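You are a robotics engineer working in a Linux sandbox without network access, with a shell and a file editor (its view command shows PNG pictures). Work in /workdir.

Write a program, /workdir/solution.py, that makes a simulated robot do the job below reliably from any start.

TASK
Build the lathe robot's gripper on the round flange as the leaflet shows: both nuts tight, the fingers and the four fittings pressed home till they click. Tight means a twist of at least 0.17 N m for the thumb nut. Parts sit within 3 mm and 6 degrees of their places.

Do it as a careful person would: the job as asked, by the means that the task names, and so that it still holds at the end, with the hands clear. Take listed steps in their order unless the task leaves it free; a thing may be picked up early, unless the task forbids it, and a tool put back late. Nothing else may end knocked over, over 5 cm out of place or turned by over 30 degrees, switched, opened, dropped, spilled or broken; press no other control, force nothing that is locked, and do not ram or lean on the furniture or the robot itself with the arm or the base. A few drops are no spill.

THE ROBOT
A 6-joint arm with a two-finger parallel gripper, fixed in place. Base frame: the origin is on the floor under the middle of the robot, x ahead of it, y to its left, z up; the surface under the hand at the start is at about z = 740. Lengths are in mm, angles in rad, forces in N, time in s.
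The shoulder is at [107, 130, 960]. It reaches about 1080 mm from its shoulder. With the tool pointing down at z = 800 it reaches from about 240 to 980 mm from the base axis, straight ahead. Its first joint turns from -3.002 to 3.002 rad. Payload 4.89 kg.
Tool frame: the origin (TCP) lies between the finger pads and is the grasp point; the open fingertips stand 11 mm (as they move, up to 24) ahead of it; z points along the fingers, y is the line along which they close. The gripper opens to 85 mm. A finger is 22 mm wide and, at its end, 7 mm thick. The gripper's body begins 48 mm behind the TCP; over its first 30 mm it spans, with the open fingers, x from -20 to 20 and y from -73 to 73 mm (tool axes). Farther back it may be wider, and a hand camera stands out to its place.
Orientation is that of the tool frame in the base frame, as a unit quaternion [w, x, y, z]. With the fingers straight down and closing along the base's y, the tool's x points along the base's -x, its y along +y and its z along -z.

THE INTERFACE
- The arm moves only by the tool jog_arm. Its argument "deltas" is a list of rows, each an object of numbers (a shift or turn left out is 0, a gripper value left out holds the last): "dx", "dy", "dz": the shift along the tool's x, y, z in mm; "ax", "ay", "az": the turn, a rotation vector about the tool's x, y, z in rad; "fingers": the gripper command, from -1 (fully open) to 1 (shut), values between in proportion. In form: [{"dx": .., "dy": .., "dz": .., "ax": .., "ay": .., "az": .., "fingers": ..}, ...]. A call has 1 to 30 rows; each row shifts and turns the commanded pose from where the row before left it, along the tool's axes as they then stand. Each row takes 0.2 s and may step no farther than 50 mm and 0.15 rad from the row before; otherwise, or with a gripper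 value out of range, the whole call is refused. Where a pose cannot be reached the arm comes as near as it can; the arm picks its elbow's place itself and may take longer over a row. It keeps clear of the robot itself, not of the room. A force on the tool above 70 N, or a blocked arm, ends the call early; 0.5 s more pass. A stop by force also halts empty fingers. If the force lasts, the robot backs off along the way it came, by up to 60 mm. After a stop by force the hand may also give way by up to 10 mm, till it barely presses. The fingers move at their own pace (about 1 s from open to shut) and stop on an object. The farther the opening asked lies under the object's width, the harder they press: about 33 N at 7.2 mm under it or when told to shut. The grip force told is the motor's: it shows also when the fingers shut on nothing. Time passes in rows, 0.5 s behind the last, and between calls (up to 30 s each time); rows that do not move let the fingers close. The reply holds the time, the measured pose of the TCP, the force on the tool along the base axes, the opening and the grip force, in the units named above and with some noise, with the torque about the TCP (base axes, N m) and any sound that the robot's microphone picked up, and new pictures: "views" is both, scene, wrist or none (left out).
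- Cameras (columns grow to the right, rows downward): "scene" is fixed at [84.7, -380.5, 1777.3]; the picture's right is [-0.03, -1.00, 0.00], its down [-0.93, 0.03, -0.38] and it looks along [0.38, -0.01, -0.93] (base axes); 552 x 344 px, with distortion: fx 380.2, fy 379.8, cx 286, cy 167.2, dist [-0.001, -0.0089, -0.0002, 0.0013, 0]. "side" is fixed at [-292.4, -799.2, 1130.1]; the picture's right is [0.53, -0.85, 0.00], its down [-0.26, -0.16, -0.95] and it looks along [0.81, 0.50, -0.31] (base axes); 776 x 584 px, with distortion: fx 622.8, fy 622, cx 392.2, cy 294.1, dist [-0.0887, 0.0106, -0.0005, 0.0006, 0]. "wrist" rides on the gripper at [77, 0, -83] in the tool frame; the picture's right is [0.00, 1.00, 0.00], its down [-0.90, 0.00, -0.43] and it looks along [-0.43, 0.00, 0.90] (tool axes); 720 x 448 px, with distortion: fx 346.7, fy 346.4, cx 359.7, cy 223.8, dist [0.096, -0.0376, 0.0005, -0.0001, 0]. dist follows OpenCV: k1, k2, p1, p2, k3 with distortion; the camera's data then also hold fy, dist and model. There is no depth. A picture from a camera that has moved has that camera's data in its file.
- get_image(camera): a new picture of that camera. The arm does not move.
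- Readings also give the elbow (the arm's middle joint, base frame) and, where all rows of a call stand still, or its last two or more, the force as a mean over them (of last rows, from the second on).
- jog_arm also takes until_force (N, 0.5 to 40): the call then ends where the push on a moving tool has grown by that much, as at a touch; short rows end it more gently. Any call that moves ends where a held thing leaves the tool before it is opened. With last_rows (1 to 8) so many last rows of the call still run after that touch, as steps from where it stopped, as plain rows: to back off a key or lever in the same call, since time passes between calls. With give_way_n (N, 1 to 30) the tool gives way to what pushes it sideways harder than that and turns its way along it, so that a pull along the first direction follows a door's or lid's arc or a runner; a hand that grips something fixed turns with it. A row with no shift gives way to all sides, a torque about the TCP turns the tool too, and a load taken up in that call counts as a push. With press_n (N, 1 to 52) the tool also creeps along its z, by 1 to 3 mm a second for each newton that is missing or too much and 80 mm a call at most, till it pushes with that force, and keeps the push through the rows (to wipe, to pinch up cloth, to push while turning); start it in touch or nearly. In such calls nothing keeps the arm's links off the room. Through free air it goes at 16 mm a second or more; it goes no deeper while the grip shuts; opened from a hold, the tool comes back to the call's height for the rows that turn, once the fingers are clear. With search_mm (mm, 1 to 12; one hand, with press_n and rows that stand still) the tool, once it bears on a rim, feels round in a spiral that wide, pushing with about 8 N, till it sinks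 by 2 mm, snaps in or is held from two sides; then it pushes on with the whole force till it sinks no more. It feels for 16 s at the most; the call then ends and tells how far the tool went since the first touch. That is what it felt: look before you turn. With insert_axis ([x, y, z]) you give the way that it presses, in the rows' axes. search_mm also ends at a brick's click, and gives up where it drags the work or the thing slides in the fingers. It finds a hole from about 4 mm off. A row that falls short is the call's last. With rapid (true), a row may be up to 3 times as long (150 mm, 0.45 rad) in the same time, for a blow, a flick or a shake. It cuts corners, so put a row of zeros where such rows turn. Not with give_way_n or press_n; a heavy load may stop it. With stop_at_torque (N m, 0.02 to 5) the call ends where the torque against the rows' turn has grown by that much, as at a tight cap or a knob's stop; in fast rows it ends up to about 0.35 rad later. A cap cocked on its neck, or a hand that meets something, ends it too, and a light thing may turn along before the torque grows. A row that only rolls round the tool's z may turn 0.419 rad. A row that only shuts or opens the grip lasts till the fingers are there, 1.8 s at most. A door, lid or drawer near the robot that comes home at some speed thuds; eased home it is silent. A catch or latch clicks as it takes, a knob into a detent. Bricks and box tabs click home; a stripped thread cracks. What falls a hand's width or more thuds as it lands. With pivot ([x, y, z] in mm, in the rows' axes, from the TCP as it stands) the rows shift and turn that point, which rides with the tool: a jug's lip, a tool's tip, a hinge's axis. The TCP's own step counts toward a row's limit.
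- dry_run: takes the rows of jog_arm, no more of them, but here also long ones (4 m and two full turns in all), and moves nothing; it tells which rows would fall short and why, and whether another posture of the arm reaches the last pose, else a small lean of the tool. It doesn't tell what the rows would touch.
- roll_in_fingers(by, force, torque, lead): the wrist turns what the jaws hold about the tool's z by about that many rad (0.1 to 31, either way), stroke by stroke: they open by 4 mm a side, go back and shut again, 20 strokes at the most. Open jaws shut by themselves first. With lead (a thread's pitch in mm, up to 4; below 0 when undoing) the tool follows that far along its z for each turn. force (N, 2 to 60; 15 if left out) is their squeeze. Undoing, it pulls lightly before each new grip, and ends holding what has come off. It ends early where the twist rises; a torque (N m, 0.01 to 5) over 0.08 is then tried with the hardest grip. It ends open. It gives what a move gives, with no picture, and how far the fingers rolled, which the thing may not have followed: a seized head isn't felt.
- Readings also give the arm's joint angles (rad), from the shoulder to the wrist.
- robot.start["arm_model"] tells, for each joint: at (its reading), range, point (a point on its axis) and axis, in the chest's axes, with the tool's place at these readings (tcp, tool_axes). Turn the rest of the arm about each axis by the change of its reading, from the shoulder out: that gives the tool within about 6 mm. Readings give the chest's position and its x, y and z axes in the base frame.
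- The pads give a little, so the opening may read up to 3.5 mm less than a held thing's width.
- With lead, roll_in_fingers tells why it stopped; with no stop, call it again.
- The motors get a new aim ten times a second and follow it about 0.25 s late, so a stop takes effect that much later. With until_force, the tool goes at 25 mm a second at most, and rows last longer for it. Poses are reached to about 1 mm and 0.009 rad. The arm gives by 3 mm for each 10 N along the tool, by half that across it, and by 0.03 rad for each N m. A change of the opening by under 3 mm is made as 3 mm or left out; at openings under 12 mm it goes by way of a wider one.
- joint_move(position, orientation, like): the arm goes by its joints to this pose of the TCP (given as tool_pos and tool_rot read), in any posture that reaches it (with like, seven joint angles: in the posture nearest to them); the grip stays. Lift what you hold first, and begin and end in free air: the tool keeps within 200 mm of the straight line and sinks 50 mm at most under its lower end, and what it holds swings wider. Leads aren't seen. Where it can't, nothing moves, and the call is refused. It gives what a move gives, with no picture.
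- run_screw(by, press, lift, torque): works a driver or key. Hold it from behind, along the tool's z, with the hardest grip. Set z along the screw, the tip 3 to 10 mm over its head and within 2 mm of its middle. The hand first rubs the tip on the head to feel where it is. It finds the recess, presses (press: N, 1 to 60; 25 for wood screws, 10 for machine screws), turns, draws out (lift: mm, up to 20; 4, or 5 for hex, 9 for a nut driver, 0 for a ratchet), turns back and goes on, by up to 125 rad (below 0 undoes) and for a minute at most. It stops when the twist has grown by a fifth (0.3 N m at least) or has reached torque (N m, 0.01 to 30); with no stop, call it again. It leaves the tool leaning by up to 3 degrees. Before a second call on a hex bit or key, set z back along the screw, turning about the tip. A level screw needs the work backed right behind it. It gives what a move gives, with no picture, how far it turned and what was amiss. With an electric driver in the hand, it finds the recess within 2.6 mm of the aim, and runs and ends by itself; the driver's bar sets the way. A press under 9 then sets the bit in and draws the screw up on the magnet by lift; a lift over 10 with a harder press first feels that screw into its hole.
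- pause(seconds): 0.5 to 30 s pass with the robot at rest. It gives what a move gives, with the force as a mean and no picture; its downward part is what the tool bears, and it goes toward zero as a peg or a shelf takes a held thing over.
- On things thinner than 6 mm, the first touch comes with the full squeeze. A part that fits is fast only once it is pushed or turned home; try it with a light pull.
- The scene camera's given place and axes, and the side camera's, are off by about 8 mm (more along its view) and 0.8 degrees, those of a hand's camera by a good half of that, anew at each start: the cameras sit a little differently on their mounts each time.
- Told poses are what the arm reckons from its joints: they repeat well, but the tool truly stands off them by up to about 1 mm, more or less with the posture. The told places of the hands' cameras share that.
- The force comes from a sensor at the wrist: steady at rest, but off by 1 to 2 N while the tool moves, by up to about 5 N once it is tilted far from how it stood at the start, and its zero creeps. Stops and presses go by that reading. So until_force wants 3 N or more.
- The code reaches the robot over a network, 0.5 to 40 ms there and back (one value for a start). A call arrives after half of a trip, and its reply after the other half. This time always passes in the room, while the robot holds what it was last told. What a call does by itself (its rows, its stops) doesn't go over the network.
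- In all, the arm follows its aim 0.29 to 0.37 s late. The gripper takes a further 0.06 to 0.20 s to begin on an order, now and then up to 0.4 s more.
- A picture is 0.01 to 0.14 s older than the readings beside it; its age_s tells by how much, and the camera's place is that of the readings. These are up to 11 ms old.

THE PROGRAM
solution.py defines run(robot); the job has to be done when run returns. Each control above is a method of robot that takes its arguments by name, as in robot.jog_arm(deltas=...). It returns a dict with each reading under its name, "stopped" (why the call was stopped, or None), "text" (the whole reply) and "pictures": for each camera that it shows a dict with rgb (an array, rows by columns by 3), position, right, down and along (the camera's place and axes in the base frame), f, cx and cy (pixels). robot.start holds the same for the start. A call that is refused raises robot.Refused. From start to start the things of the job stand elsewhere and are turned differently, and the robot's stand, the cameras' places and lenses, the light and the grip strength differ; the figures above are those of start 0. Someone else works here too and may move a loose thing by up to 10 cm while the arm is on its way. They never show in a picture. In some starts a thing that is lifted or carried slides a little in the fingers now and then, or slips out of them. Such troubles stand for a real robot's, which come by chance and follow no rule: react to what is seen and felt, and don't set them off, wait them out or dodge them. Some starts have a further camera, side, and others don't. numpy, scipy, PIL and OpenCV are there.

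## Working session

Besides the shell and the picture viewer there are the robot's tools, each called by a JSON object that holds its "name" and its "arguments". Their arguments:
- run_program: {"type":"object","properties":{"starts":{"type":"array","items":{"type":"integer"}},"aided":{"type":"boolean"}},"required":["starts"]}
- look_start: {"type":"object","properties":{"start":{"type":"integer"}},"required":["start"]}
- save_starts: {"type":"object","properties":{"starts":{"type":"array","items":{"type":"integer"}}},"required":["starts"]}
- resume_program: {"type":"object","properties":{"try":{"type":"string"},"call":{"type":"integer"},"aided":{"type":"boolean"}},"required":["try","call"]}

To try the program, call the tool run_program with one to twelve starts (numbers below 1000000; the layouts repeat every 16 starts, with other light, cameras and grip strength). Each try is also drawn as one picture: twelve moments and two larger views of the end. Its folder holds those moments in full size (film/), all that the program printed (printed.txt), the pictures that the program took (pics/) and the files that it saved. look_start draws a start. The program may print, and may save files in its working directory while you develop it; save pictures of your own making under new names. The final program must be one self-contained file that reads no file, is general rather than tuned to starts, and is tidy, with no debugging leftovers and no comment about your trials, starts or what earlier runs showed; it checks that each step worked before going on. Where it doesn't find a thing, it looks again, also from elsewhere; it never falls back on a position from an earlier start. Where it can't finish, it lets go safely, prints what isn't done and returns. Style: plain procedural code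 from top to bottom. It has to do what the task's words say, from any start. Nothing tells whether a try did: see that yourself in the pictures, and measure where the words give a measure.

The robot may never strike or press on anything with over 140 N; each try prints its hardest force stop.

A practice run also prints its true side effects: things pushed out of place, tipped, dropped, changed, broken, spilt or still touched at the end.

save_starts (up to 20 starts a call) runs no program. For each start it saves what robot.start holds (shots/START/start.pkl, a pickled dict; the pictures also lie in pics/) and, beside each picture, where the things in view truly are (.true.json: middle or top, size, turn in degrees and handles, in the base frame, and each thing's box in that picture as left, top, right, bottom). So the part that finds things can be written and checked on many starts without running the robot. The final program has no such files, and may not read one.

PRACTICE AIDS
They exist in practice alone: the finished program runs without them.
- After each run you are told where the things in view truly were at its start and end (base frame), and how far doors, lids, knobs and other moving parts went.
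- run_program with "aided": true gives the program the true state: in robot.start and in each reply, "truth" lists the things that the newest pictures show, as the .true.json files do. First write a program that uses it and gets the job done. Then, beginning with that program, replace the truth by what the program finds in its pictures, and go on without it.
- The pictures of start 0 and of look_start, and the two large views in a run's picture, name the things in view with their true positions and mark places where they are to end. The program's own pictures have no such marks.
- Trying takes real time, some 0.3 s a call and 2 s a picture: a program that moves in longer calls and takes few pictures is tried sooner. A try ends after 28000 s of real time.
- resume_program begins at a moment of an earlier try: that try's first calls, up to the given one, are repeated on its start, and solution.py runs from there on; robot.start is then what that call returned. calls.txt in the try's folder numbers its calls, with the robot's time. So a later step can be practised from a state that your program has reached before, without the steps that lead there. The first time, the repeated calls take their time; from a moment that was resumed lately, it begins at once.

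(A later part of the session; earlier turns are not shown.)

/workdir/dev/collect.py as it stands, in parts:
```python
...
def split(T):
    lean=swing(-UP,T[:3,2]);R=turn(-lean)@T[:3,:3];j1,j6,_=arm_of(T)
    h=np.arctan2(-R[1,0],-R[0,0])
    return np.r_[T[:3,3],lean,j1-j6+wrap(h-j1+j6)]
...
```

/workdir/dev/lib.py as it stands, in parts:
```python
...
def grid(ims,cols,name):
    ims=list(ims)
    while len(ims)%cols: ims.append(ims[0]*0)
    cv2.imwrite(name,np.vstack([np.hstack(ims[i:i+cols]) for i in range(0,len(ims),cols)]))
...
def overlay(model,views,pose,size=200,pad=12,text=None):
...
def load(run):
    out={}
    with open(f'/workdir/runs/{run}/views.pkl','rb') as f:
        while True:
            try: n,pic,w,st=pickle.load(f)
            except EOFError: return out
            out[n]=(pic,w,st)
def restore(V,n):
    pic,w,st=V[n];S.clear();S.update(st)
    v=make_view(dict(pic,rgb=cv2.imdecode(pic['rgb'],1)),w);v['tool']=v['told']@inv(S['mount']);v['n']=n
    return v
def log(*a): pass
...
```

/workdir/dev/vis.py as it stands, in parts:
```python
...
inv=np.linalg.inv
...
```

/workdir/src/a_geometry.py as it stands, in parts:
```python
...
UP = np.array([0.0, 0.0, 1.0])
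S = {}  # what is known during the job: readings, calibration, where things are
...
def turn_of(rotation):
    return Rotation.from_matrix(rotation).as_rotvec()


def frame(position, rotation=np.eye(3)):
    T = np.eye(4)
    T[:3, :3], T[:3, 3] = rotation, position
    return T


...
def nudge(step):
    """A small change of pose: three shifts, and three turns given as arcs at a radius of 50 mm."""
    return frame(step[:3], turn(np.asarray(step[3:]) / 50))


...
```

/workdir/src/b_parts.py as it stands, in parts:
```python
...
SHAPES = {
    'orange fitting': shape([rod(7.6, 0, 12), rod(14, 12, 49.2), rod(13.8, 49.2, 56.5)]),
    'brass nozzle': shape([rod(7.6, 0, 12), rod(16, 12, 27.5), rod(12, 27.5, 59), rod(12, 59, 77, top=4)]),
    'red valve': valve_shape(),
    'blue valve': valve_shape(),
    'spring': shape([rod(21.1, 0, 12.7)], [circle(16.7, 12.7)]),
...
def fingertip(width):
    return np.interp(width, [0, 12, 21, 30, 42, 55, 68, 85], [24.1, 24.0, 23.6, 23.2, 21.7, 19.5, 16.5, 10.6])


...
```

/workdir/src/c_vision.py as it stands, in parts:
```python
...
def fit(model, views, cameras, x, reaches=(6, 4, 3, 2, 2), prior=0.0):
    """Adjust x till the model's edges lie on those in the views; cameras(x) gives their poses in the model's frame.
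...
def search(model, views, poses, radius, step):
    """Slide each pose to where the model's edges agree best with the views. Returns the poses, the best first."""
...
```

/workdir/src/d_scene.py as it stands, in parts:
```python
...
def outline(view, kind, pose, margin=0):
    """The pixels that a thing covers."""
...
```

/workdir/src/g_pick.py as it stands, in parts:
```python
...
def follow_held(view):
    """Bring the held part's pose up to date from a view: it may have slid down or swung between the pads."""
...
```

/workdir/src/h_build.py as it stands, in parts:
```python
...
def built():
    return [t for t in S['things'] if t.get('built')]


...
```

```bash
cd /workdir; for s in 18 19 20 21 22 26 31; do echo == $s; grep "# hand" runs/013_start$s/log.txt | sed -E 's/  # hand ([a-z ]+) ([0-9]+) \[.*\] [-0-9.]+ found ([0-9.]+) \[(.*)\] ([-0-9.]+)/\1#\2 f\3 (\4) \5/' | tr -s ' ' | paste -sd';' ; done
```

```text
== 18
orange fitting#18 f0.84 (-0. 0.6 -0.4) -1.1;brass nozzle#21 f0.67 ( 0. 0.1 -0.5) -0.4;red valve#24 f0.78 (-0. 0. -0.1) -0.3;blue valve#27 f0.82 (-0. -0. 0.) -0.7;spring#30 f0.6 ( 0. -0.1 0. ) -0.0;spring#33 f0.68 ( 0. -0.1 -0.6) -0.8;housing#37 f0.84 (-0. 0. 0.2) -0.1;piston#41 f0.6 (-0. -0.3 0.4) -0.2;jaw guide#45 f0.58 (0. 0. 0.9) -1.0;wedge#49 f0.85 ( 0. -0. 0.2) -0.4;jaw#53 f0.74 ( 0. 0.2 -0.1) 0.0;jaw#57 f0.76 ( 0. 0. -0.6) 0.1;cover#61 f0.79 ( 0. 0. -0.1) -0.1;nut#68 f0.75 ( 0. 0. -0.7) -0.0;nut#72 f0.78 (-0. -0.1 0.1) 0.3;finger#76 f0.89 ( 0. -0.1 0.9) 1.0;finger#79 f0.84 ( 0. 0. -0.5) -0.1;pad#82 f0.51 (-0.1 -0.3 -0.6) -0.3;pad#85 f0.68 (-0. 0.3 -0.3) 1.3;pad#89 f0.51 (-0. 0.6 -0.1) -0.0
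== 19
orange fitting#18 f0.76 ( 0. -0.2 0.3) -0.6;brass nozzle#21 f0.67 (-0. 0.1 -0.3) 0.0;red valve#24 f0.85 ( 0. -0. 0.2) -0.6;blue valve#27 f0.81 ( 0. -0. 0.5) -0.4;spring#30 f0.7 ( 0. -0.1 0. ) 0.2;housing#34 f0.66 (0. 0. 0.6) -0.8;piston#38 f0.66 (-0. 0. -0.4) -2.9;jaw guide#50 f0.65 (-0. 0. -0.7) -0.2;jaw guide#53 f0.7 (-0. 0.1 -0.4) -0.3;wedge#57 f0.84 ( 0. -0. 0.3) -0.2;jaw#61 f0.81 (0. 0.1 0.7) 0.4;jaw#65 f0.68 (-0. 0.1 0.7) -0.0;cover#69 f0.64 ( 0. 0. -0.2) 0.2;nut#73 f0.82 ( 0. -0.1 0.5) 0.3;nut#77 f0.79 (-0. -0. 0.) 0.2;finger#81 f0.89 (0. 0. 0.9) 1.1;finger#84 f0.75 ( 0. -0. 0.2) -0.5;pad#87 f0.7 (0. 0.1 0.7) 1.3;pad#91 f0.62 ( 0. -0.3 -0.5) -0.1
== 20
orange fitting#18 f0.72 (-0. 0.5 -0.9) -1.1;brass nozzle#21 f0.66 (-0. -0. -1.1) -0.7;red valve#24 f0.54 (-0.4 -0.1 -0.8) -1.9;red valve#27 f0.81 (-0. -0.1 -0.1) -0.7;blue valve#30 f0.73 (-0. -0.1 -1.2) -1.1;spring#33 f0.62 (-0. 0.1 0.2) -13.9;housing#37 f0.71 (-0.1 0. -0.3) -0.3
== 21
orange fitting#18 f0.7 ( 0. 0.9 -0.3) -0.7;brass nozzle#21 f0.57 ( 0. -0.4 -0.7) -0.3;red valve#24 f0.77 (-0. -0.2 -0.8) -0.6;blue valve#27 f0.83 ( 0. -0.1 -0.7) -0.8;spring#30 f0.58 (-0. 0. -0.2) -11.2;housing#35 f0.65 (-0. -0.1 0.2) -0.7;piston#39 f0.64 (-0. -0.3 -0.6) -1.0;jaw guide#43 f0.61 ( 0. -0. -0.9) 0.8;wedge#47 f0.8 ( 0. -0. 1.1) -0.0;jaw#51 f0.7 (0. 0.2 1.2) 0.7;jaw#55 f0.78 (-0. 0. 0.) -0.1;cover#59 f0.7 ( 0. -0.1 -0.5) -0.0;nut#63 f0.82 (-0. -0. -0.2) 0.2;nut#67 f0.74 ( 0. -0. -0.3) 0.4;finger#71 f0.66 ( 0. 0.1 -0.8) -0.4;finger#74 f0.73 ( 0. -0.1 0.5) 0.1;finger#77 f0.75 ( 0. -0. 0.6) 0.5;pad#80 f0.64 (0. 0.6 0.4) 0.8;pad#83 f0.71 (0. 0.3 0. ) 1.6;pad#87 f0.58 (0. 0.1 0. ) 3.0
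== 22
orange fitting#18 f0.71 (0. 0.1 0.4) -1.4;brass nozzle#21 f0.63 ( 0. -0.1 -0.1) -0.8;red valve#24 f0.76 (-0. 0.2 0.3) -1.0;blue valve#27 f0.84 (0. 0.1 0.7) -0.7;spring#30 f0.64 ( 0. -0.1 0.7) 0.1;housing#34 f0.72 (-0. -0.1 0.9) -0.4;piston#38 f0.58 (-0.1 0.1 -0.2) -3.7;piston#41 f0.64 (0. 0.1 0. ) -0.3;jaw guide#45 f0.52 (0. 0. 0.6) -2.1;wedge#49 f0.82 (-0. -0. -0.2) -0.2;jaw#53 f0.75 (0. 0.1 1.3) 0.1;jaw#57 f0.7 (0. 0.2 0.6) -0.1;cover#61 f0.66 (0. 0. 0.4) -0.1;nut#65 f0.81 (-0. 0. 0.4) 0.1;nut#69 f0.74 ( 0. -0. 0.3) 0.1;finger#73 f0.75 (-0. -0. -0.8) -0.3;finger#76 f0.8 (-0. -0. -0.3) -1.3;pad#79 f0.72 (-0. -0.2 0.4) 1.5;pad#82 f0.53 (0. 1.4 0.2) -0.0;pad#86 f0.72 (-0. -0.3 0.4) 0.2
== 26
orange fitting#18 f0.77 ( 0. -0. 0.7) -1.2;brass nozzle#21 f0.67 (0. 0.2 0.2) -0.4;red valve#24 f0.73 (-0. -0.2 0.3) -0.9;blue valve#27 f0.79 ( 0. 0. -0.1) -0.7;spring#30 f0.68 ( 0. 0. -0.1) -1.5;housing#34 f0.79 (-0. 0. 0.6) 0.2;piston#38 f0.65 ( 0. -0.2 -0.2) -0.6;jaw guide#45 f0.72 (-0. 0.1 0.6) 0.3;wedge#49 f0.84 (-0. 0.1 0.1) -0.9;jaw#53 f0.79 ( 0. 0. -0.1) 0.1;jaw#57 f0.72 ( 0. -0.1 0.7) 0.4;cover#61 f0.68 ( 0. -0. 0.5) -0.1;nut#65 f0.69 (-0. 0. -0.5) -0.0;nut#69 f0.77 (-0. 0.1 0.3) 0.1;finger#73 f0.84 (-0. 0.1 -0.2) -0.8;finger#76 f0.64 (-0. 0.1 0.2) -0.3;finger#79 f0.82 ( 0. 0.1 -0.4) -0.4;pad#82 f0.64 (-0. 0.3 -0.8) -1.3;pad#86 f0.7 ( 0. 0. -0.1) 0.7;pad#87 f0.7 (-0. 0.1 -0.1) 0.9
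== 31
orange fitting#18 f0.8 ( 0. 0.4 -0.1) -1.2;brass nozzle#21 f0.66 ( 0. -0.1 -0.8) -0.7;red valve#24 f0.86 (-0. 0.1 0.1) -0.6;blue valve#27 f0.79 ( 0. 0.1 -0.3) -0.9;spring#30 f0.57 (0. 0. 0.) -7.9;spring#33 f0.72 ( 0. 0.1 -0. ) -1.9;housing#37 f0.75 ( 0. 0. -0.2) 0.2;piston#41 f0.57 ( 0. 0.3 -0.1) -0.1;jaw guide#45 f0.81 (-0. -0. 0.2) 0.2;wedge#49 f0.86 (-0. -0. -0.) -0.4;jaw#53 f0.73 (-0. 0.2 0.1) 0.0;jaw#57 f0.69 (-0. 0. -0.2) -0.7;jaw#60 f0.69 (-0. -0.1 0.4) 0.3;cover#64 f0.55 (0.1 0. 2.6) -12.6;cover#67 f0.71 (0. 0. 0.1) -0.2;nut#71 f0.78 ( 0. -0. 1.3) 0.3;nut#75 f0.68 (-0. 0.1 -0.5) -0.0;finger#79 f0.79 ( 0. 0.1 -0.6) -0.9;finger#82 f0.77 (-0. 0. 1.) 0.5;pad#85 f0.55 (-0. 1.4 -0.2) 0.6;pad#89 f0.57 (-0. -0.1 -0.3) -0.2
```

```bash
cd /workdir; grep -n -B16 -A24 "BAD WIDTH" runs/013_start18/log.txt | cut -c1-200; grep -n  "jaw guide" runs/013_start19/log.txt runs/013_start26/log.txt| cut -c1-330
```

```text
470-STEP nut
471-    510.4 [ 558.6 -416.3  897. ] [-0.5, -0.1, -0.5] 65.1  
472-    513.6 [ 549.3 -536.4  896.7] [0.4, 0.2, -0.4] 65.7  
473-    514.6 [ 549.2 -537.1  843.5] [0.6, -0.3, 0.7] 65.7  
474-photo 63
475-  # first nut 63 [ 90.06  67.87 -36.  ] 134.9 found 0.61 ['nut/1.0/0:0.61 nut/-1.0/179:0.30 nut/-0.0/-143:0.27']
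476-    517.1 [ 549.2 -537.1  843.7] [0.0, 0.2, 0.7] 31.5  
477-    520.0 [ 542.1 -529.   844. ] [-0.9, -0.1, 0.1] 31.2  
478-    520.9 [ 542.2 -529.1  821.3] [0.2, -0.3, -0.6] 31.2  
479-photo 64
480-  # last nut 64 [ 89.78  67.98 -36.  ] 135.1 found 0.65 ['nut/1.0/0:0.61 nut/-1.0/-179:0.24 nut/0.2/73:0.19']
481-    522.2 [ 543.2 -528.4  799.7] [-0.2, 0.0, -0.3] 31.2  
482-    523.1 [ 543.  -528.5  800.7] [-0.3, -0.1, 0.0] 31.2  
483-    524.4 [ 543.3 -528.7  784.5] [-0.8, 0.1, -0.5] 31.2  
484-    525.2 [ 543.3 -528.7  784.5] [-0.8, -0.3, -0.2] 31.2  
485-    526.8 [ 543.3 -528.7  784.5] [-1.0, -0.3, 0.0] 0.0  
486:BAD WIDTH 0.0
487-    528.3 [ 543.3 -528.7  784.5] [-0.8, 0.0, -0.1] 30.9  
488-    529.1 [ 543.2 -528.7  817.1] [-0.4, -0.4, -1.0] 30.9  
489-    530.0 [ 543.1 -528.6  845.1] [0.0, -0.1, -0.5] 30.9  
490-    532.7 [ 537.3 -523.   844.9] [-0.5, 0.4, 0.1] 30.9  
491-photo 65
492-GONE nut
493-    534.0 [ 570.6 -577.5  844.9] [-0.4, 0.5, -0.9] 30.9  
494-photo 66
495-  # first nut 66 [104.72 130.42 -36.  ] 135.5 found 0.67 ['nut/1.0/0:0.78', 'nut/1.0/0:0.67 nut/0.2/32:0.30 nut/-0.0/30:0.27']
496-    535.6 [ 570.4 -577.8  844.5] [-0.8, 0.4, -1.1] 30.9  
497-    536.7 [ 577.  -583.5  845. ] [-0.6, 0.6, -0.6] 30.9  
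498-    537.5 [ 576.7 -583.7  822.1] [-0.6, 0.0, 0.3] 30.9  
499-photo 67
500-  # last nut 67 [104.82 130.3  -36.  ] 136.2 found 0.69 ['nut/1.0/0:0.68 nut/-0.0/29:0.25 nut/-1.0/-179:0.21']
501-    538.9 [ 576.8 -583.7  800.7] [-0.3, 0.1, -0.2] 30.9  
502-    539.7 [ 576.3 -582.5  800.9] [-0.2, 0.1, -0.3] 30.9  
503-    541.0 [ 576.3 -582.6  785.2] [0.2, -0.2, 0.2] 30.9  
504-    541.8 [ 576.3 -582.6  785.3] [0.5, 0.0, 0.1] 30.9  
505-    543.0 [ 576.2 -582.6  785.4] [-0.2, 0.0, 0.0] 21.6  
506-    543.9 [ 576.4 -582.6  814.9] [-0.5, 0.0, -1.3] 21.6  
507-    545.3 [ 576.3 -582.5  922.2] [-0.7, -0.2, -0.5] 21.6  
508-    547.5 [ 521.2 -452.5  922.2] [-0.6, 0.0, -0.8] 21.6  
509-photo 68
510-  # hand nut 68 [ 52.11  -1.25 101.24] 75.2 found 0.75 [ 0.   0.  -0.7] -0.0
runs/013_start19/log.txt:43:thing jaw guide [-205.8  -22.8  -36. ] -78 1.0 0.82
runs/013_start19/log.txt:276:STEP jaw guide
runs/013_start19/log.txt:281:  # first jaw guide 40 [-205.6  -22.6  -36. ] -78.5 found 0.68 ['jaw gu/1.0/146:0.68 jaw gu/-1.0/-33:0.54 jaw gu/0.0/-33:0.10']
runs/013_start19/log.txt:286:  # last jaw guide 41 [-204.58  -22.38  -36.  ] -77.5 found 0.17 ['jaw gu/1.0/146:0.21 jaw gu/0.0/-33:0.08 jaw gu/-1.0/-33:0.07', 'jaw/-0.1/145:0.00 jaw/-1.0/57:-0.00 jaw/0.2/146:-0.01', 'jaw/1.0/-31:-0.01 jaw/0.0/-34:-0.01 jaw/0.2/144:-0.01']
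runs/013_start19/log.txt:287:NOT AS IT WAS jaw guide
runs/013_start19/log.txt:291:  # first jaw guide 42 [-196.44   29.13  -36.  ] -76.5 found 0.7 ['jaw gu/1.0/148:0.70', 'jaw/1.0/-16:0.01 jaw/0.2/162:0.01 jaw/-0.1/159:0.01']
runs/013_start19/log.txt:296:  # last jaw guide 43 [-196.65   29.49  -36.  ] -76.5 found 0.67 ['jaw gu/-1.0/-31:0.70 jaw gu/1.0/148:0.67 jaw gu/0.0/-30:0.12', 'jaw/1.0/-16:0.01 jaw/0.2/162:0.01 jaw/-0.1/159:0.01', 'jaw/0.2/145:-0.01 jaw/1.0/-30:-0.01 jaw/0.0/-33:-0.02']
runs/013_start19/log.txt:297:NOT AS IT WAS jaw guide
runs/013_start19/log.txt:304:  # first jaw guide 45 [-196.52   29.15  -36.  ] -76.6 found 0.66 ['jaw/0.2/45:0.01 jaw/1.0/-15:0.01 jaw/-0.1/159:0.01', 'jaw/0.2/-118:0.03 finger/1.0/168:0.03 jaw/1.0/167:0.01', 'jaw/1.0/150:0.00 jaw/-1.0/150:-0.00 jaw/-0.3/60:-0.02']
runs/013_start19/log.txt:309:  # last jaw guide 46 [-196.58   29.14  -36.  ] -76.5 found 0.65 ['jaw/0.2/-118:0.03 finger/1.0/168:0.03 jaw/1.0/167:0.01', 'jaw/1.0/150:0.00 jaw/-1.0/150:-0.00 jaw/-0.3/60:-0.02', 'jaw/-0.3/-31:-0.01 jaw/0.2/146:-0.01 jaw/-0.1/147:-0.01']
runs/013_start19/log.txt:310:NOT AS IT WAS jaw guide
runs/013_start19/log.txt:317:  # first jaw guide 48 [-196.55   29.4   -12.45] 103.5 found 0.64 ['jaw/-0.1/160:0.01 jaw/1.0/-16:0.01 jaw/0.2/45:0.01', 'jaw/0.2/-118:0.04 finger/1.0/165:0.03 jaw/-0.3/61:0.03', 'jaw/1.0/150:0.00 jaw/-1.0/60:0.00 jaw/-0.3/60:-0.02']
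runs/013_start19/log.txt:318:SHIFT jaw guide 56 [-240.    -80.    -12.45] -1.0 [0.81 0.81]
runs/013_start19/log.txt:323:  # last jaw guide 49 [-196.84   29.38  -12.45] 103.5 found 0.73 ['jaw/0.2/-118:0.04 finger/1.0/165:0.03 jaw/-0.3/61:0.03', 'finger/0.0/-31:0.03 jaw/0.2/146:-0.01 jaw/-0.1/147:-0.01', 'jaw/1.0/150:0.00 jaw/-1.0/60:0.00 jaw/-0.3/60:-0.02']
runs/013_start19/log.txt:333:  # hand jaw guide 50 [-240.08  -79.24   12.8 ] 118.5 found 0.65 [-0.   0.  -0.7] -0.2
runs/013_start19/log.txt:342:  # first jaw guide 51 [-240.29  -79.53  -36.  ] -61.5 found 0.71 ['jaw gu/1.0/163:0.71', 'finger/-0.2/-8:0.01 jaw/-0.1/167:0.01 jaw/0.2/166:0.00']
runs/013_start19/log.txt:347:  # last jaw guide 52 [-240.29  -79.6   -36.  ] -61.5 found 0.7 ['jaw gu/1.0/163:0.70', 'finger/-0.2/-8:0.01 jaw/-0.1/167:0.01 jaw/0.2/166:0.00', 'jaw/-0.3/-15:-0.01 jaw/0.2/164:-0.01 jaw/1.0/-15:-0.01']
runs/013_start19/log.txt:357:  # hand jaw guide 53 [  0.84  -0.29 101.79] -179.9 found 0.7 [-0.   0.1 -0.4] -0.3
runs/013_start19/log.txt:366:  # done jaw guide 54 [ 0.54 -0.07 29.99] 180.0 found 0.78 -0.0
runs/013_start26/log.txt:43:thing jaw guide [-179.   20.  -36.] 164 1.0 0.77
runs/013_start26/log.txt:280:STEP jaw guide
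runs/013_start26/log.txt:285:  # first jaw guide 40 [-179.56   19.77  -36.  ] 163.7 found 0.69 ['jaw gu/1.0/28:0.69', 'jaw/1.0/-60:-0.05 finger/1.0/-60:-0.05 jaw/-0.3/118:-0.06']
runs/013_start26/log.txt:290:  # last jaw guide 41 [-179.87   18.15  -36.  ] 163.2 found 0.2 ['jaw gu/1.0/28:0.38 jaw gu/-1.0/-151:0.35 jaw gu/0.0/29:0.08', 'jaw/1.0/-60:-0.05 finger/1.0/-60:-0.05 jaw/-0.3/118:-0.06']
runs/013_start26/log.txt:291:NOT AS IT WAS jaw guide
runs/013_start26/log.txt:295:GONE jaw guide
runs/013_start26/log.txt:298:  # first jaw guide 43 [-231.62  -23.28  -36.  ] 167.9 found 0.7 ['jaw/1.0/178:-0.03 finger/1.0/134:-0.03 jaw/0.0/-173:-0.05', 'jaw gu/1.0/32:0.70', 'finger/1.0/135:0.15 jaw/0.0/-44:0.13 jaw/0.0/45:0.13']
runs/013_start26/log.txt:303:  # last jaw guide 44 [-231.48  -23.2   -36.  ] 167.8 found 0.72 ['jaw gu/1.0/32:0.70', 'finger/1.0/135:0.15 jaw/0.0/-44:0.13 jaw/0.0/45:0.13']
runs/013_start26/log.txt:312:  # hand jaw guide 45 [  0.11   0.5  101.17] 179.7 found 0.72 [-0.   0.1  0.6] 0.3
runs/013_start26/log.txt:322:  # done jaw guide 46 [ 0.08 -0.33 29.48] 180.0 found 0.63 -0.5
```

```bash
cd /workdir/dev; export OMP_NUM_THREADS=1 OPENBLAS_NUM_THREADS=1; cat > t14.py <<'E'
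from lib import *
ims=[]
for a in sys.argv[1:]:
    run,ns=a.split(':');V=load(run)
    for n in map(int,ns.split(',')):
        v=restore(V,n);h=S['held'];S['off centre']=S.get('off centre',[])
        m=SHAPES[h['kind']]
        a=overlay(m,[v],v['tool']@h['pose'],280,30,f'{run} {n} before')
        t=time.time();follow_held(v);print(time.time()-t)
        ims+=a+overlay(m,[v],v['tool']@h['pose'],280,30,'after')
grid(ims,6,'o.png')
E
python t14.py 013_start20:33 013_start21:30 013_start31:30,64,85 013_start19:30,38 013_start22:38,82 013_start23:21 013_start26:86 013_start21:87
```

```text
0.1902613639831543
0.1596834659576416
0.14313960075378418
0.1433115005493164
0.1566789150238037
0.15169119834899902
0.16159462928771973
0.16933178901672363
0.15205979347229004
0.21222853660583496
0.1463172435760498
0.14292025566101074
```

View /workdir/dev/o.png

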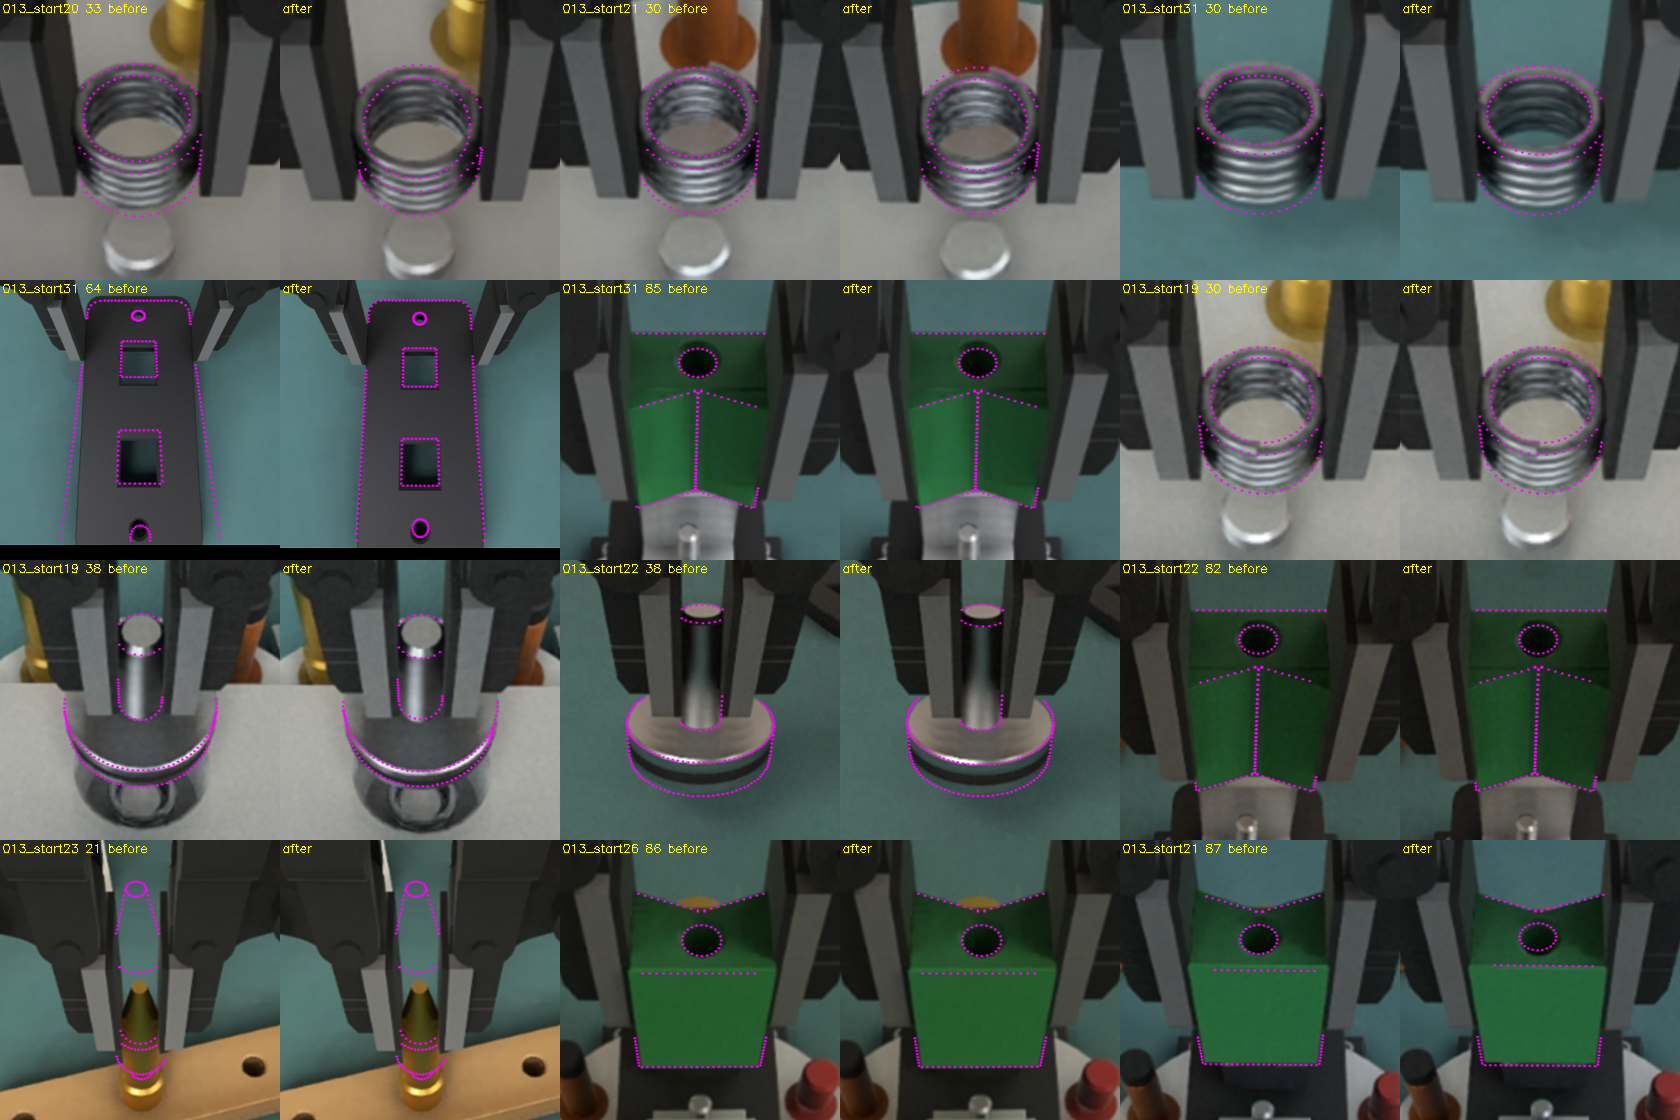

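```bash
cd /workdir; for s in 18 19 21 22 26 31; do echo == $s; awk '/STEP wedge/,/END/' runs/013_start$s/log.txt | grep "STEP\|^foot\|^searched\|# done\|RETRY" | sed -E 's/  # done [a-z]+ [0-9]+/done/; s/found//' | tr -s ' ' | paste -sd' ' | sed 's/STEP/\n/g'; done
```

```text
== 18

 wedge foot 9.8 [-0.42 0.16] done [-1.35 0.05 38.33] -0.0 0.81 2.3 
 jaw foot -0.31 [-0.34 -0.07] done [19.52 -0.1 34.33] -0.0 0.76 -1.7 
 jaw foot 0.11 [ 0.15 -0.23] done [-20.3 -0.78 36. ] 180.0 0.77 0.0 
 cover foot 18.51 [ 0.65 -0.34] searched 0.0 [ 0.41 -0.96] done [ 0.09 0.08 54.04] 180.0 0.66 0.0 
 nut foot 5.8 [0.61 1.01] done [52.68 0.72 59.93] 75.0 0.84 -2.1 
 nut foot 5.9 [ 1.21 -0. ] done [-52.01 0.06 61.84] 105.0 0.82 -0.2 
 finger foot 0.5 [-0.42 0.29] 
 finger foot 0.6 [ 0.77 -0.22] 
 pad foot 19.81 [ 0.5 -0.19] searched -0.59 [ 0.77 -0.54] done [18.3 -0.59 83.03] -0.0 0.63 0.0 
 pad foot 19.99 [0.35 0.28] searched -0.37 [0.51 0.27] done [-18.29 -0.58 82.93] 180.0 0.72 -0.1
== 19

 wedge foot 9.8 [0.15 0.09] done [ 0.69 -0.63 34.92] 180.0 0.9 -1.1 
 jaw foot -0.0 [ 0.39 -0.02] done [22.43 0.02 34.11] -0.0 0.82 -1.9 
 jaw foot 0.3 [ 0.08 -0.01] done [-21.04 0.18 35.1 ] 180.0 0.74 -0.9 
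 cover foot -0.0 [0.5 0.22] done [-0.23 0.19 53.8 ] 180.0 0.66 -0.2 
 nut foot 5.9 [-0.13 0.3 ] done [52.09 -0.01 61.26] 120.0 0.79 -0.7 
 nut foot 5.9 [-0.14 -0.21] done [-51.91 0.01 61.31] -135.0 0.86 -0.7 
 finger foot 0.7 [-0.21 0.15] 
 finger foot 0.9 [-0.4 0.65] 
 pad foot -0.66 [0.45 0.3 ] done [18.95 0.06 83.35] -0.0 0.65 0.3 
 pad foot -0.6 [ 0.13 -0.11] done [-17.56 -0.17 82.74] 180.0 0.68 -0.3
== 21

 wedge foot 9.09 [0.42 0.59] done [-0.69 -0.67 37.16] -0.0 0.82 1.2 
 jaw foot -0.81 [-0.17 0.32] done [21.75 -0.65 34.3 ] -0.0 0.8 -1.7 
 jaw foot 0.1 [-0.56 -0.5 ] done [-20.29 0.66 36.8 ] 180.0 0.74 0.8 
 cover foot -0.0 [ 0.6 -0.78] done [-0.5 -0.65 54.91] 180.0 0.62 0.9 
 nut foot 6.2 [1.21 0.59] done [52. 0.05 62.12] 75.0 0.79 0.1 
 nut foot 6.2 [ 1.82 -0.19] done [-51.33 0.83 60.37] 105.0 0.81 -1.6 
 finger foot 13.1 [-0.21 -0.28] searched 0.9 [-2.83 -1.03] 
 finger foot 0.8 [-0.04 -0.73] 
 pad foot 28.17 [ 0.53 -0.41] searched 22.09 [-2.81 2.33] searched -0.08 [-0.94 -0.25] done [17.59 -0.05 84.99] -0.0 0.6 2.0 
 pad foot 20.81 [ 0.29 -0.48] searched 0.05 [ 0.62 -0.67] done [-18.3 -0.66 85.05] 180.0 0.58 2.0
== 22

 wedge foot 12.4 [-0.48 0.32] searched 9.3 [-4.56 1.36] done [-0.01 0.05 35.99] -0.0 0.76 -0.0 
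 jaw foot -1.24 [-0.26 1.14] done [21.68 0.55 35.65] -0.0 0.8 -0.4 
 jaw foot 18.3 [0.19 0.58] searched 0.3 [-1.42 -0.44] done [-21.01 0.02 33.96] 180.0 0.83 -2.0 
 cover foot 19.1 [ 0.23 -0.7 ] searched -0.0 [ 1.11 -0.61] done [ 0.3 0.05 53.85] 180.0 0.68 -0.2 
 nut foot 5.8 [-0.4 1.06] done [52.06 0.01 61.13] 75.0 0.77 -0.9 
 nut foot 6.1 [-0.16 0.62] done [-52.01 0.03 61.77] 75.0 0.77 -0.2 
 finger foot 14.5 [0.29 0.69] searched 0.6 [-1.93 0.98] 
 finger foot 0.76 [-0.36 -0.36] 
 pad foot 19.8 [-0.28 0.55] searched -0.37 [-3.05 2.23] done [16.87 0.74 81.92] -0.0 0.6 -1.1 
 pad foot 20.31 [ 0.18 -0.48] searched -0.53 [-0.19 0.06] done [-18.99 -0.08 84.11] 180.0 0.53 1.1
== 26

 wedge foot 9.4 [ 0.77 -0.14] done [ 1.36 0.08 37.34] -0.0 0.82 1.3 
 jaw foot -0.29 [0.43 0.44] done [21.69 0.71 36. ] -0.0 0.7 0.0 
 jaw foot 17.1 [-0.46 -0.3 ] searched -0.0 [-0.72 -0.24] done [-20.32 0.8 34.87] 180.0 0.8 -1.1 
 cover foot 0.0 [0.29 0.36] done [ 0.11 -0. 53.52] 180.0 0.68 -0.5 
 nut foot 11.4 [-0.13 0.19] searched 5.6 [ 0.49 -0.11] done [52.66 0.74 59.94] -75.0 0.81 -2.1 
 nut foot 5.9 [0.56 0.17] done [-52.6 0.76 60.08] -120.0 0.8 -1.9 
 finger foot 0.5 [-0.13 0.3 ] 
 finger foot 0.7 [0.16 0.03] 
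 pad foot 20.42 [-0.37 -0.08] searched 0.62 [ 0.16 -0.24] done [17.6 0.1 82.94] -0.0 0.63 -0.1 
 pad foot 27.21 [0.45 0.4 ] searched 21.22 [-3.37 3.26] searched 21.44 [-5.5 3.28] RETRY pad foot 27.09 [0.19 0.09] searched 19.56 [-2.87 0.52] searched -0.52 [-4.2 -0.67] done [-17.57 1.35 85.14] 180.0 0.5 2.1
== 31

 wedge foot 17.9 [-0. -0.36] searched 9.2 [0.7 0.88] done [-0.66 -0.65 37.36] 0.0 0.77 1.4 
 jaw foot -0.11 [-0.27 0.23] done [21.74 -0.85 35.08] 0.0 0.8 -0.9 
 jaw foot 0.11 [0.54 0.58] done [-21.7 -0.86 36.97] 180.0 0.74 1.0 
 cover foot 0.1 [-0.09 -1.35] done [-0.05 0.08 54.35] 180.0 0.6 0.4 
 nut foot 4.27 [-1.27 0.7 ] done [52.05 -0.02 61.94] -90.0 0.77 -0.1 
 nut foot 5.9 [0.73 0.49] done [-51.34 0.78 60.19] 75.0 0.82 -1.8 
 finger foot 0.6 [-0.25 1. ] 
 finger foot 0.6 [-0.26 -0.13] 
 pad foot -0.5 [0.38 0.19] done [17.58 -1.44 83.78] 0.0 0.7 0.8 
 pad foot 20.11 [-0.02 -0.48] searched -0.58 [-0.48 -0.67] done [-18.29 0.49 81.82] 180.0 0.64 -1.2
```

```bash
cd /workdir/dev; export OMP_NUM_THREADS=1 OPENBLAS_NUM_THREADS=1; cat > t15.py <<'E'
from lib import *
import re
ims=[]
for s in (18,19,21,22,26,31):
    run=f'013_start{s}';V=load(run);L=open(f'../runs/{run}/log.txt').read().split('\n')
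    for i,l in enumerate(L):
        m=re.match(r'  # hand (finger|pad) (\d+)',l)
        if not m or not L[i+1].startswith('  # flange'): continue
        n=int(m[2]);v=restore(V,n);h=S['held'];follow_held(v)
        hp=v['tool']@h['pose']
        v['clear'][outline(v,h['kind'],hp,3)]=0
        keep=v['clear'].copy()
        for t in built(): v['clear'][outline(v,t['kind'],t['pose'],3)]=0
        x,f=fit(SHAPES['flange'],[v],lambda x:[inv(frame([*x,0])@S['flange'])@v['cam']],np.zeros(2),(4,3,2,2),3.0)
        v['clear']=keep
        kind={'finger':'jaw','pad':'finger'}[h['kind']]
        sup=min([t for t in built() if t['kind']==kind],key=lambda t:norm((t['pose']-hp)[:2,3]))
        model=dict(SHAPES[kind],edges=SHAPES[kind]['edges'][SHAPES[kind]['edges'][:,2]>=(27 if kind=='jaw' else 15)])
        P=frame([*x,0])@sup['pose']
        y,g=fit(model,[v],lambda y:[inv(P@frame([*y,0]))@v['cam']],np.zeros(2),(6,4,3,2,2),3.0)
        res=[]
        for k in L[i+1:]:
            if k.startswith(('foot','searched')): res.append(k)
            if k.startswith(('STEP','RETRY')): break
        hy=(inv(sup['pose'])@v['tool'])[0,0]
        print(s,n,h['kind'],'cam side',round(hy),'flange',(inv(sup['pose'])[:2,:2]@x),'support',y,round(g,2),res)
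        if h['kind']==sys.argv[1]: ims+=overlay(model,[v],P@frame([*y,0]),260,14,f'{s} {n}')
grid(ims,7,'o.png')
E
python t15.py pad
```

```text
18 76 finger cam side 1 flange [ 0.07 -0.01] support [-0.9  -0.67] 0.89 ['foot 0.5 [-0.42  0.29]']
18 79 finger cam side 1 flange [ 0.04 -0.09] support [-0.72  0.6 ] 0.87 ['foot 0.6 [ 0.77 -0.22]']
18 85 pad cam side 1 flange [-0.09  0.04] support [ 0.34 -0.88] 0.84 ['foot 19.81 [ 0.5  -0.19]', 'searched -0.59 [ 0.77 -0.54]']
18 89 pad cam side -1 flange [0.11 0.1 ] support [0.03 0.95] 0.83 ['foot 19.99 [0.35 0.28]', 'searched -0.37 [0.51 0.27]']
19 81 finger cam side 1 flange [0.16 0.09] support [0.72 0.04] 0.89 ['foot 0.7 [-0.21  0.15]']
19 84 finger cam side -1 flange [ 0.09 -0.09] support [-0.64 -0.16] 0.87 ['foot 0.9 [-0.4   0.65]']
19 87 pad cam side 1 flange [-0.2  0.2] support [ 1.17 -0.01] 0.83 ['foot -0.66 [0.45 0.3 ]']
19 91 pad cam side -1 flange [0.24 0.04] support [-1.13  0.69] 0.84 ['foot -0.6 [ 0.13 -0.11]']
21 74 finger cam side 1 flange [0.19 0.36] support [-0.66 -0.56] 0.83 ['foot 13.1 [-0.21 -0.28]', 'searched 0.9 [-2.83 -1.03]']
21 77 finger cam side 1 flange [0.2  0.05] support [-0.13 -0.21] 0.86 ['foot 0.8 [-0.04 -0.73]']
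21 83 pad cam side 1 flange [ 0.17 -0.01] support [-1.85 -0.64] 0.84 ['foot 28.17 [ 0.53 -0.41]', 'searched 22.09 [-2.81  2.33]', 'searched -0.08 [-0.94 -0.25]']
21 87 pad cam side 1 flange [0.2  0.08] support [0.05 0.07] 0.87 ['foot 20.81 [ 0.29 -0.48]', 'searched 0.05 [ 0.62 -0.67]']
22 73 finger cam side -1 flange [0.63 0.37] support [-0.95  0.33] 0.84 ['foot 14.5 [0.29 0.69]', 'searched 0.6 [-1.93  0.98]']
22 76 finger cam side -1 flange [-0.02  0.09] support [-1.07 -0.17] 0.86 ['foot 0.76 [-0.36 -0.36]']
22 82 pad cam side -1 flange [0.32 0.26] support [-0.72  0.35] 0.78 ['foot 19.8 [-0.28  0.55]', 'searched -0.37 [-3.05  2.23]']
22 86 pad cam side 1 flange [-0.15 -0.49] support [0.88 0.59] 0.85 ['foot 20.31 [ 0.18 -0.48]', 'searched -0.53 [-0.19  0.06]']
26 73 finger cam side -1 flange [0.41 0.13] support [0.23 0.68] 0.89 ['foot 0.5 [-0.13  0.3 ]']
26 79 finger cam side 1 flange [-0.23 -0.27] support [ 0.22 -0.79] 0.82 ['foot 0.7 [0.16 0.03]']
26 82 pad cam side 1 flange [ 0.04 -0.14] support [ 0.11 -0.06] 0.81 ['foot 20.42 [-0.37 -0.08]', 'searched 0.62 [ 0.16 -0.24]']
26 86 pad cam side 1 flange [-0.    0.03] support [ 0.38 -0.  ] 0.84 ['foot 27.21 [0.45 0.4 ]', 'searched 21.22 [-3.37  3.26]', 'searched 21.44 [-5.5   3.28]']
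26 87 pad cam side 1 flange [0.11 0.  ] support [-0.44 -0.4 ] 0.83 ['foot 27.09 [0.19 0.09]', 'searched 19.56 [-2.87  0.52]', 'searched -0.52 [-4.2  -0.67]']
31 79 finger cam side -1 flange [ 0.15 -0.16] support [-0.19 -0.87] 0.88 ['foot 0.6 [-0.25  1.  ]']
31 82 finger cam side 1 flange [ 0.21 -0.03] support [-0.18  0.72] 0.84 ['foot 0.6 [-0.26 -0.13]']
31 85 pad cam side -1 flange [-0.2  -0.06] support [ 0.32 -0.4 ] 0.75 ['foot -0.5 [0.38 0.19]']
31 89 pad cam side -1 flange [0.13 0.  ] support [-0.11  0.74] 0.81 ['foot 20.11 [-0.02 -0.48]', 'searched -0.58 [-0.48 -0.67]']
```

View /workdir/dev/o.png

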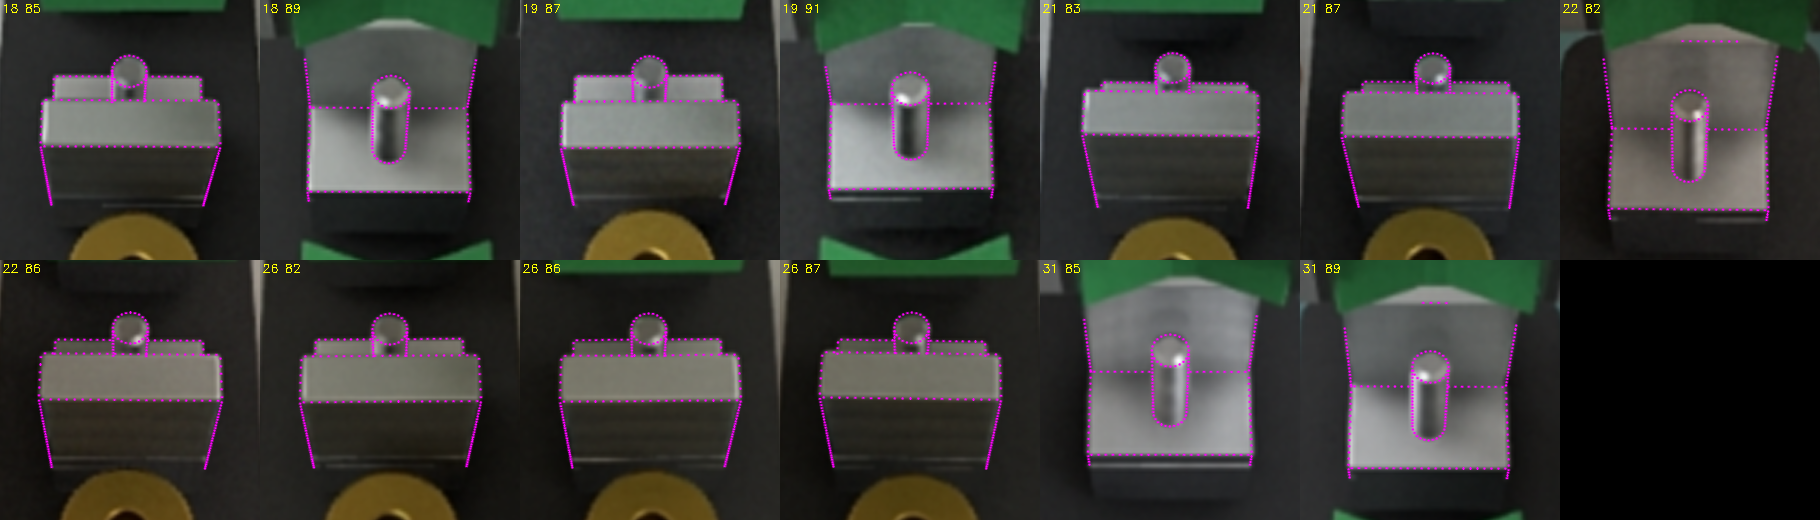

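```bash
cd /workdir/dev; export OMP_NUM_THREADS=1 OPENBLAS_NUM_THREADS=1; cat t7.py; cat t11.py; cat > t16.py <<'E'
from lib import *
import re
def both(view):
    held, tool, pads = S['held'], view['tool'], frame([0, 0, fingertip(S['opening']) - 6])
    model = SHAPES[held['kind']]
    def slid(pose, x):
        return frame(-x[0] * UP) @ tool @ pads @ nudge([0, x[1], 0, 0, x[2], 0]) @ inv(tool @ pads) @ pose
    before = tool @ held['pose']
    guesses = [slid(before, (drop, 0, arc)) for drop in np.arange(0, held['grip']['reach'], 2) for arc in range(-24, 25, 3)]
    out=[]
    for start in (before, search(model, [view], guesses, 0, 1)[0]):
        x, found = fit(model, [view], lambda x: [inv(slid(start, x)) @ view['cam']], np.zeros(3), prior=3.0)
        ch=inv(pads)@inv(tool)@slid(start,x)@inv(held['pose'])@pads
        out.append((round(found,2),round(ch[2,3],1),round(np.degrees(turn_of(ch[:3,:3])[1]),1)))
    return out
for s in (18,19,20,21,22,23,26,31):
    run=f'013_start{s}';V=load(run)
    for n in V:
        if V[n][2].get('held'):
            v=restore(V,n);a,b=both(v)
            if abs(a[1]-b[1])>1 or abs(a[2]-b[2])>2 or abs(a[2])>2.5: print(s,n,S['held']['kind'],np.array(a),np.array(b))
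E
python t16.py
```

```text
from lib import *
np.set_printoptions(legacy="1.25")
NM={'coil spring':'spring','cylinder housing':'housing','brass wedge':'wedge','cover plate':'cover','sliding jaw':'jaw','grip pad':'pad','gripper finger':'finger','thumb nut':'nut','red air valve':'red valve'}
for s in map(int,sys.argv[1:]):
    V=setup(s);F=S['flange'];t=time.time()
    L=find_leaflet(V);L0=find_leaflet(V[:8])
    S['things']=[dict(kind='flange',pose=F,fixed=True),dict(kind='leaflet',pose=L,fixed=True)]
    take_stock(V[:1]+V[8:])
    S['spots']=inner_table(V)
    q=apply(inv(F),S['spots'])
    print('start',s,round(time.time()-t,1),'s',len(S['things']),(inv(F)@L)[:2,3].round(),None if L0 is None else ((inv(F)@L0)[:2,3].round(),round(np.degrees(yaw_of(L0)-yaw_of(L)))),q.min(0)[:2].round(),q.max(0)[:2].round())
    T=truth(s);used=set()
    for th in S['things'][2:]:
        kind,pose,mark=th['kind'],th['pose'],th['mark']
        k=min(range(len(T)),key=lambda k:norm(np.array(T[k]['centre'][:2])-pose[:2,3]));tt=T[k]
        d=norm(np.array(tt['centre'][:2])-pose[:2,3]);nm=NM.get(tt['name'],tt['name'])
        sym=PARTS.get(kind,(0,0,0))[2];dy=np.degrees(wrap((yaw_of(pose)-np.radians(tt['yaw']))*sym))/max(sym,1)
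        ok=((d<3 and nm==kind and abs(dy)<5) or (d>15 and kind in('blue valve','rack','orange fitting'))) and pose[2,2]>0.99
        if ok and d<3: used.add(k)
        if not ok or mark<0.45: print('  ','ok ' if ok else 'BAD',kind,round(mark,2),pose[2,:3].round(1),(nm,round(d,1),round(dy)),(inv(F)@pose)[:2,3].round())
    m=[T[k]['name'] for k in range(len(T)) if k not in used]
    if m: print('   missing',m)
    pickle.dump({k:v for k,v in S.items() if k!='ranks'},open(f'state{s}.pkl','wb'))
from lib import *
np.set_printoptions(legacy="1.25")
NM={'coil spring':'spring','cylinder housing':'housing','brass wedge':'wedge','cover plate':'cover','sliding jaw':'jaw','grip pad':'pad','gripper finger':'finger','thumb nut':'nut','red air valve':'red valve'}
def world(s):
    S.clear();S.update(pickle.load(open(f'state{s}.pkl','rb')));S.update(shoulder=np.array([60,0,960.]),held=None,opening=30)
    T=[(NM.get(t['name'],t['name']),t) for t in truth(s)]
    S['things']=[t for t in S['things'] if t['kind'] not in [k for k,_ in T] or t['kind'] in PORTS]
    S['things']+=[dict(kind=k,pose=upright(*t['centre'][:2],S['table'],np.radians(t['yaw'])),mark=1) for k,t in T if k not in PORTS]
def desc(T): return f"tilt {np.degrees(np.arccos(min(1,-T[2,2]))):.0f} last {posture(T)[1]:.1f} stretch {posture(T)[2]:.0f}"
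if __name__=='__main__':
  for s in map(int,sys.argv[1:]):
    world(s);F=S['flange']
    for kind,place,depth in STEPS:
        seat=F@upright(*place);th=nearest(kind,seat[:3,3])
        if th is None: print(s,kind,'absent');continue
        t=time.time();g=plan_pick(th,seat)
        if g is None:
            p=plan_shift(th);where=(inv(F)@th['pose'])[:2,3].round(),round(norm((th['pose'][:3,3]-S['shoulder'])[:2]))
            if p: print(s,kind,*where,'shift',desc(th['pose']@p[0]['tool']),'w',p[0]['width'],'room',round(grip_room(th['pose'],p[0],obstacles(th)),1),'->',(inv(F)@p[1])[:2,3].round(),desc(p[1]@p[0]['tool']),'then',plan_pick(dict(kind=kind,pose=p[1]),seat) is not None or 'self',round(time.time()-t,1),'s')
            else:
                r=plan_drag(th) if kind in PLATES else None;print(s,kind,*where,'NO SHIFT; drag',r and (desc(r[0]),r[1][:3,3]),round(time.time()-t,1),'s')
        forget(th);S['things'].append(dict(kind=kind,pose=seat,fixed=True,built=True))
18 21 brass nozzle [ 0.63 -0.5  -0.4 ] [  0.4  14.6 -20.1]
18 30 spring [ 0.56  0.   -0.  ] [ 0.58  0.1  -7.2 ]
18 41 piston [ 0.56  0.4  -0.2 ] [ 0.6 -0.2 -3. ]
19 38 piston [ 0.61  0.3  -0.3 ] [ 0.66 -0.4  -2.9 ]
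20 18 orange fitting [ 0.68 -0.9  -1.1 ] [  0.57  18.6  -29.8 ]
20 21 brass nozzle [ 0.62 -1.1  -0.7 ] [0.4 2.  5.9]
20 33 spring [ 0.55 -0.6   1.7 ] [  0.62   0.2  -13.9 ]
21 18 orange fitting [ 0.66 -0.3  -0.7 ] [  0.49  21.   -28.2 ]
21 21 brass nozzle [ 0.53 -0.7  -0.3 ] [ 0.5  0.2 -3.6]
21 30 spring [ 0.52  0.1  -1.  ] [  0.58  -0.2  -11.2 ]
21 39 piston [ 0.6 -0.6 -1. ] [  0.55   3.4  -13.  ]
22 30 spring [0.6 0.7 0.1] [ 0.55  0.2  -2.4 ]
22 38 piston [ 0.54  0.   -1.3 ] [ 0.58 -0.2  -3.7 ]
23 21 brass nozzle [ 0.15  0.4  -0.3 ] [ 0.65 31.2   0.2 ]
31 18 orange fitting [ 0.76 -0.1  -1.2 ] [  0.64  20.   -30.  ]
31 30 spring [ 0.5 -0.2 -0.7] [ 0.57  0.   -7.9 ]
31 64 cover [ 0.17  0.   -2.3 ] [  0.55   2.6  -12.6 ]
```

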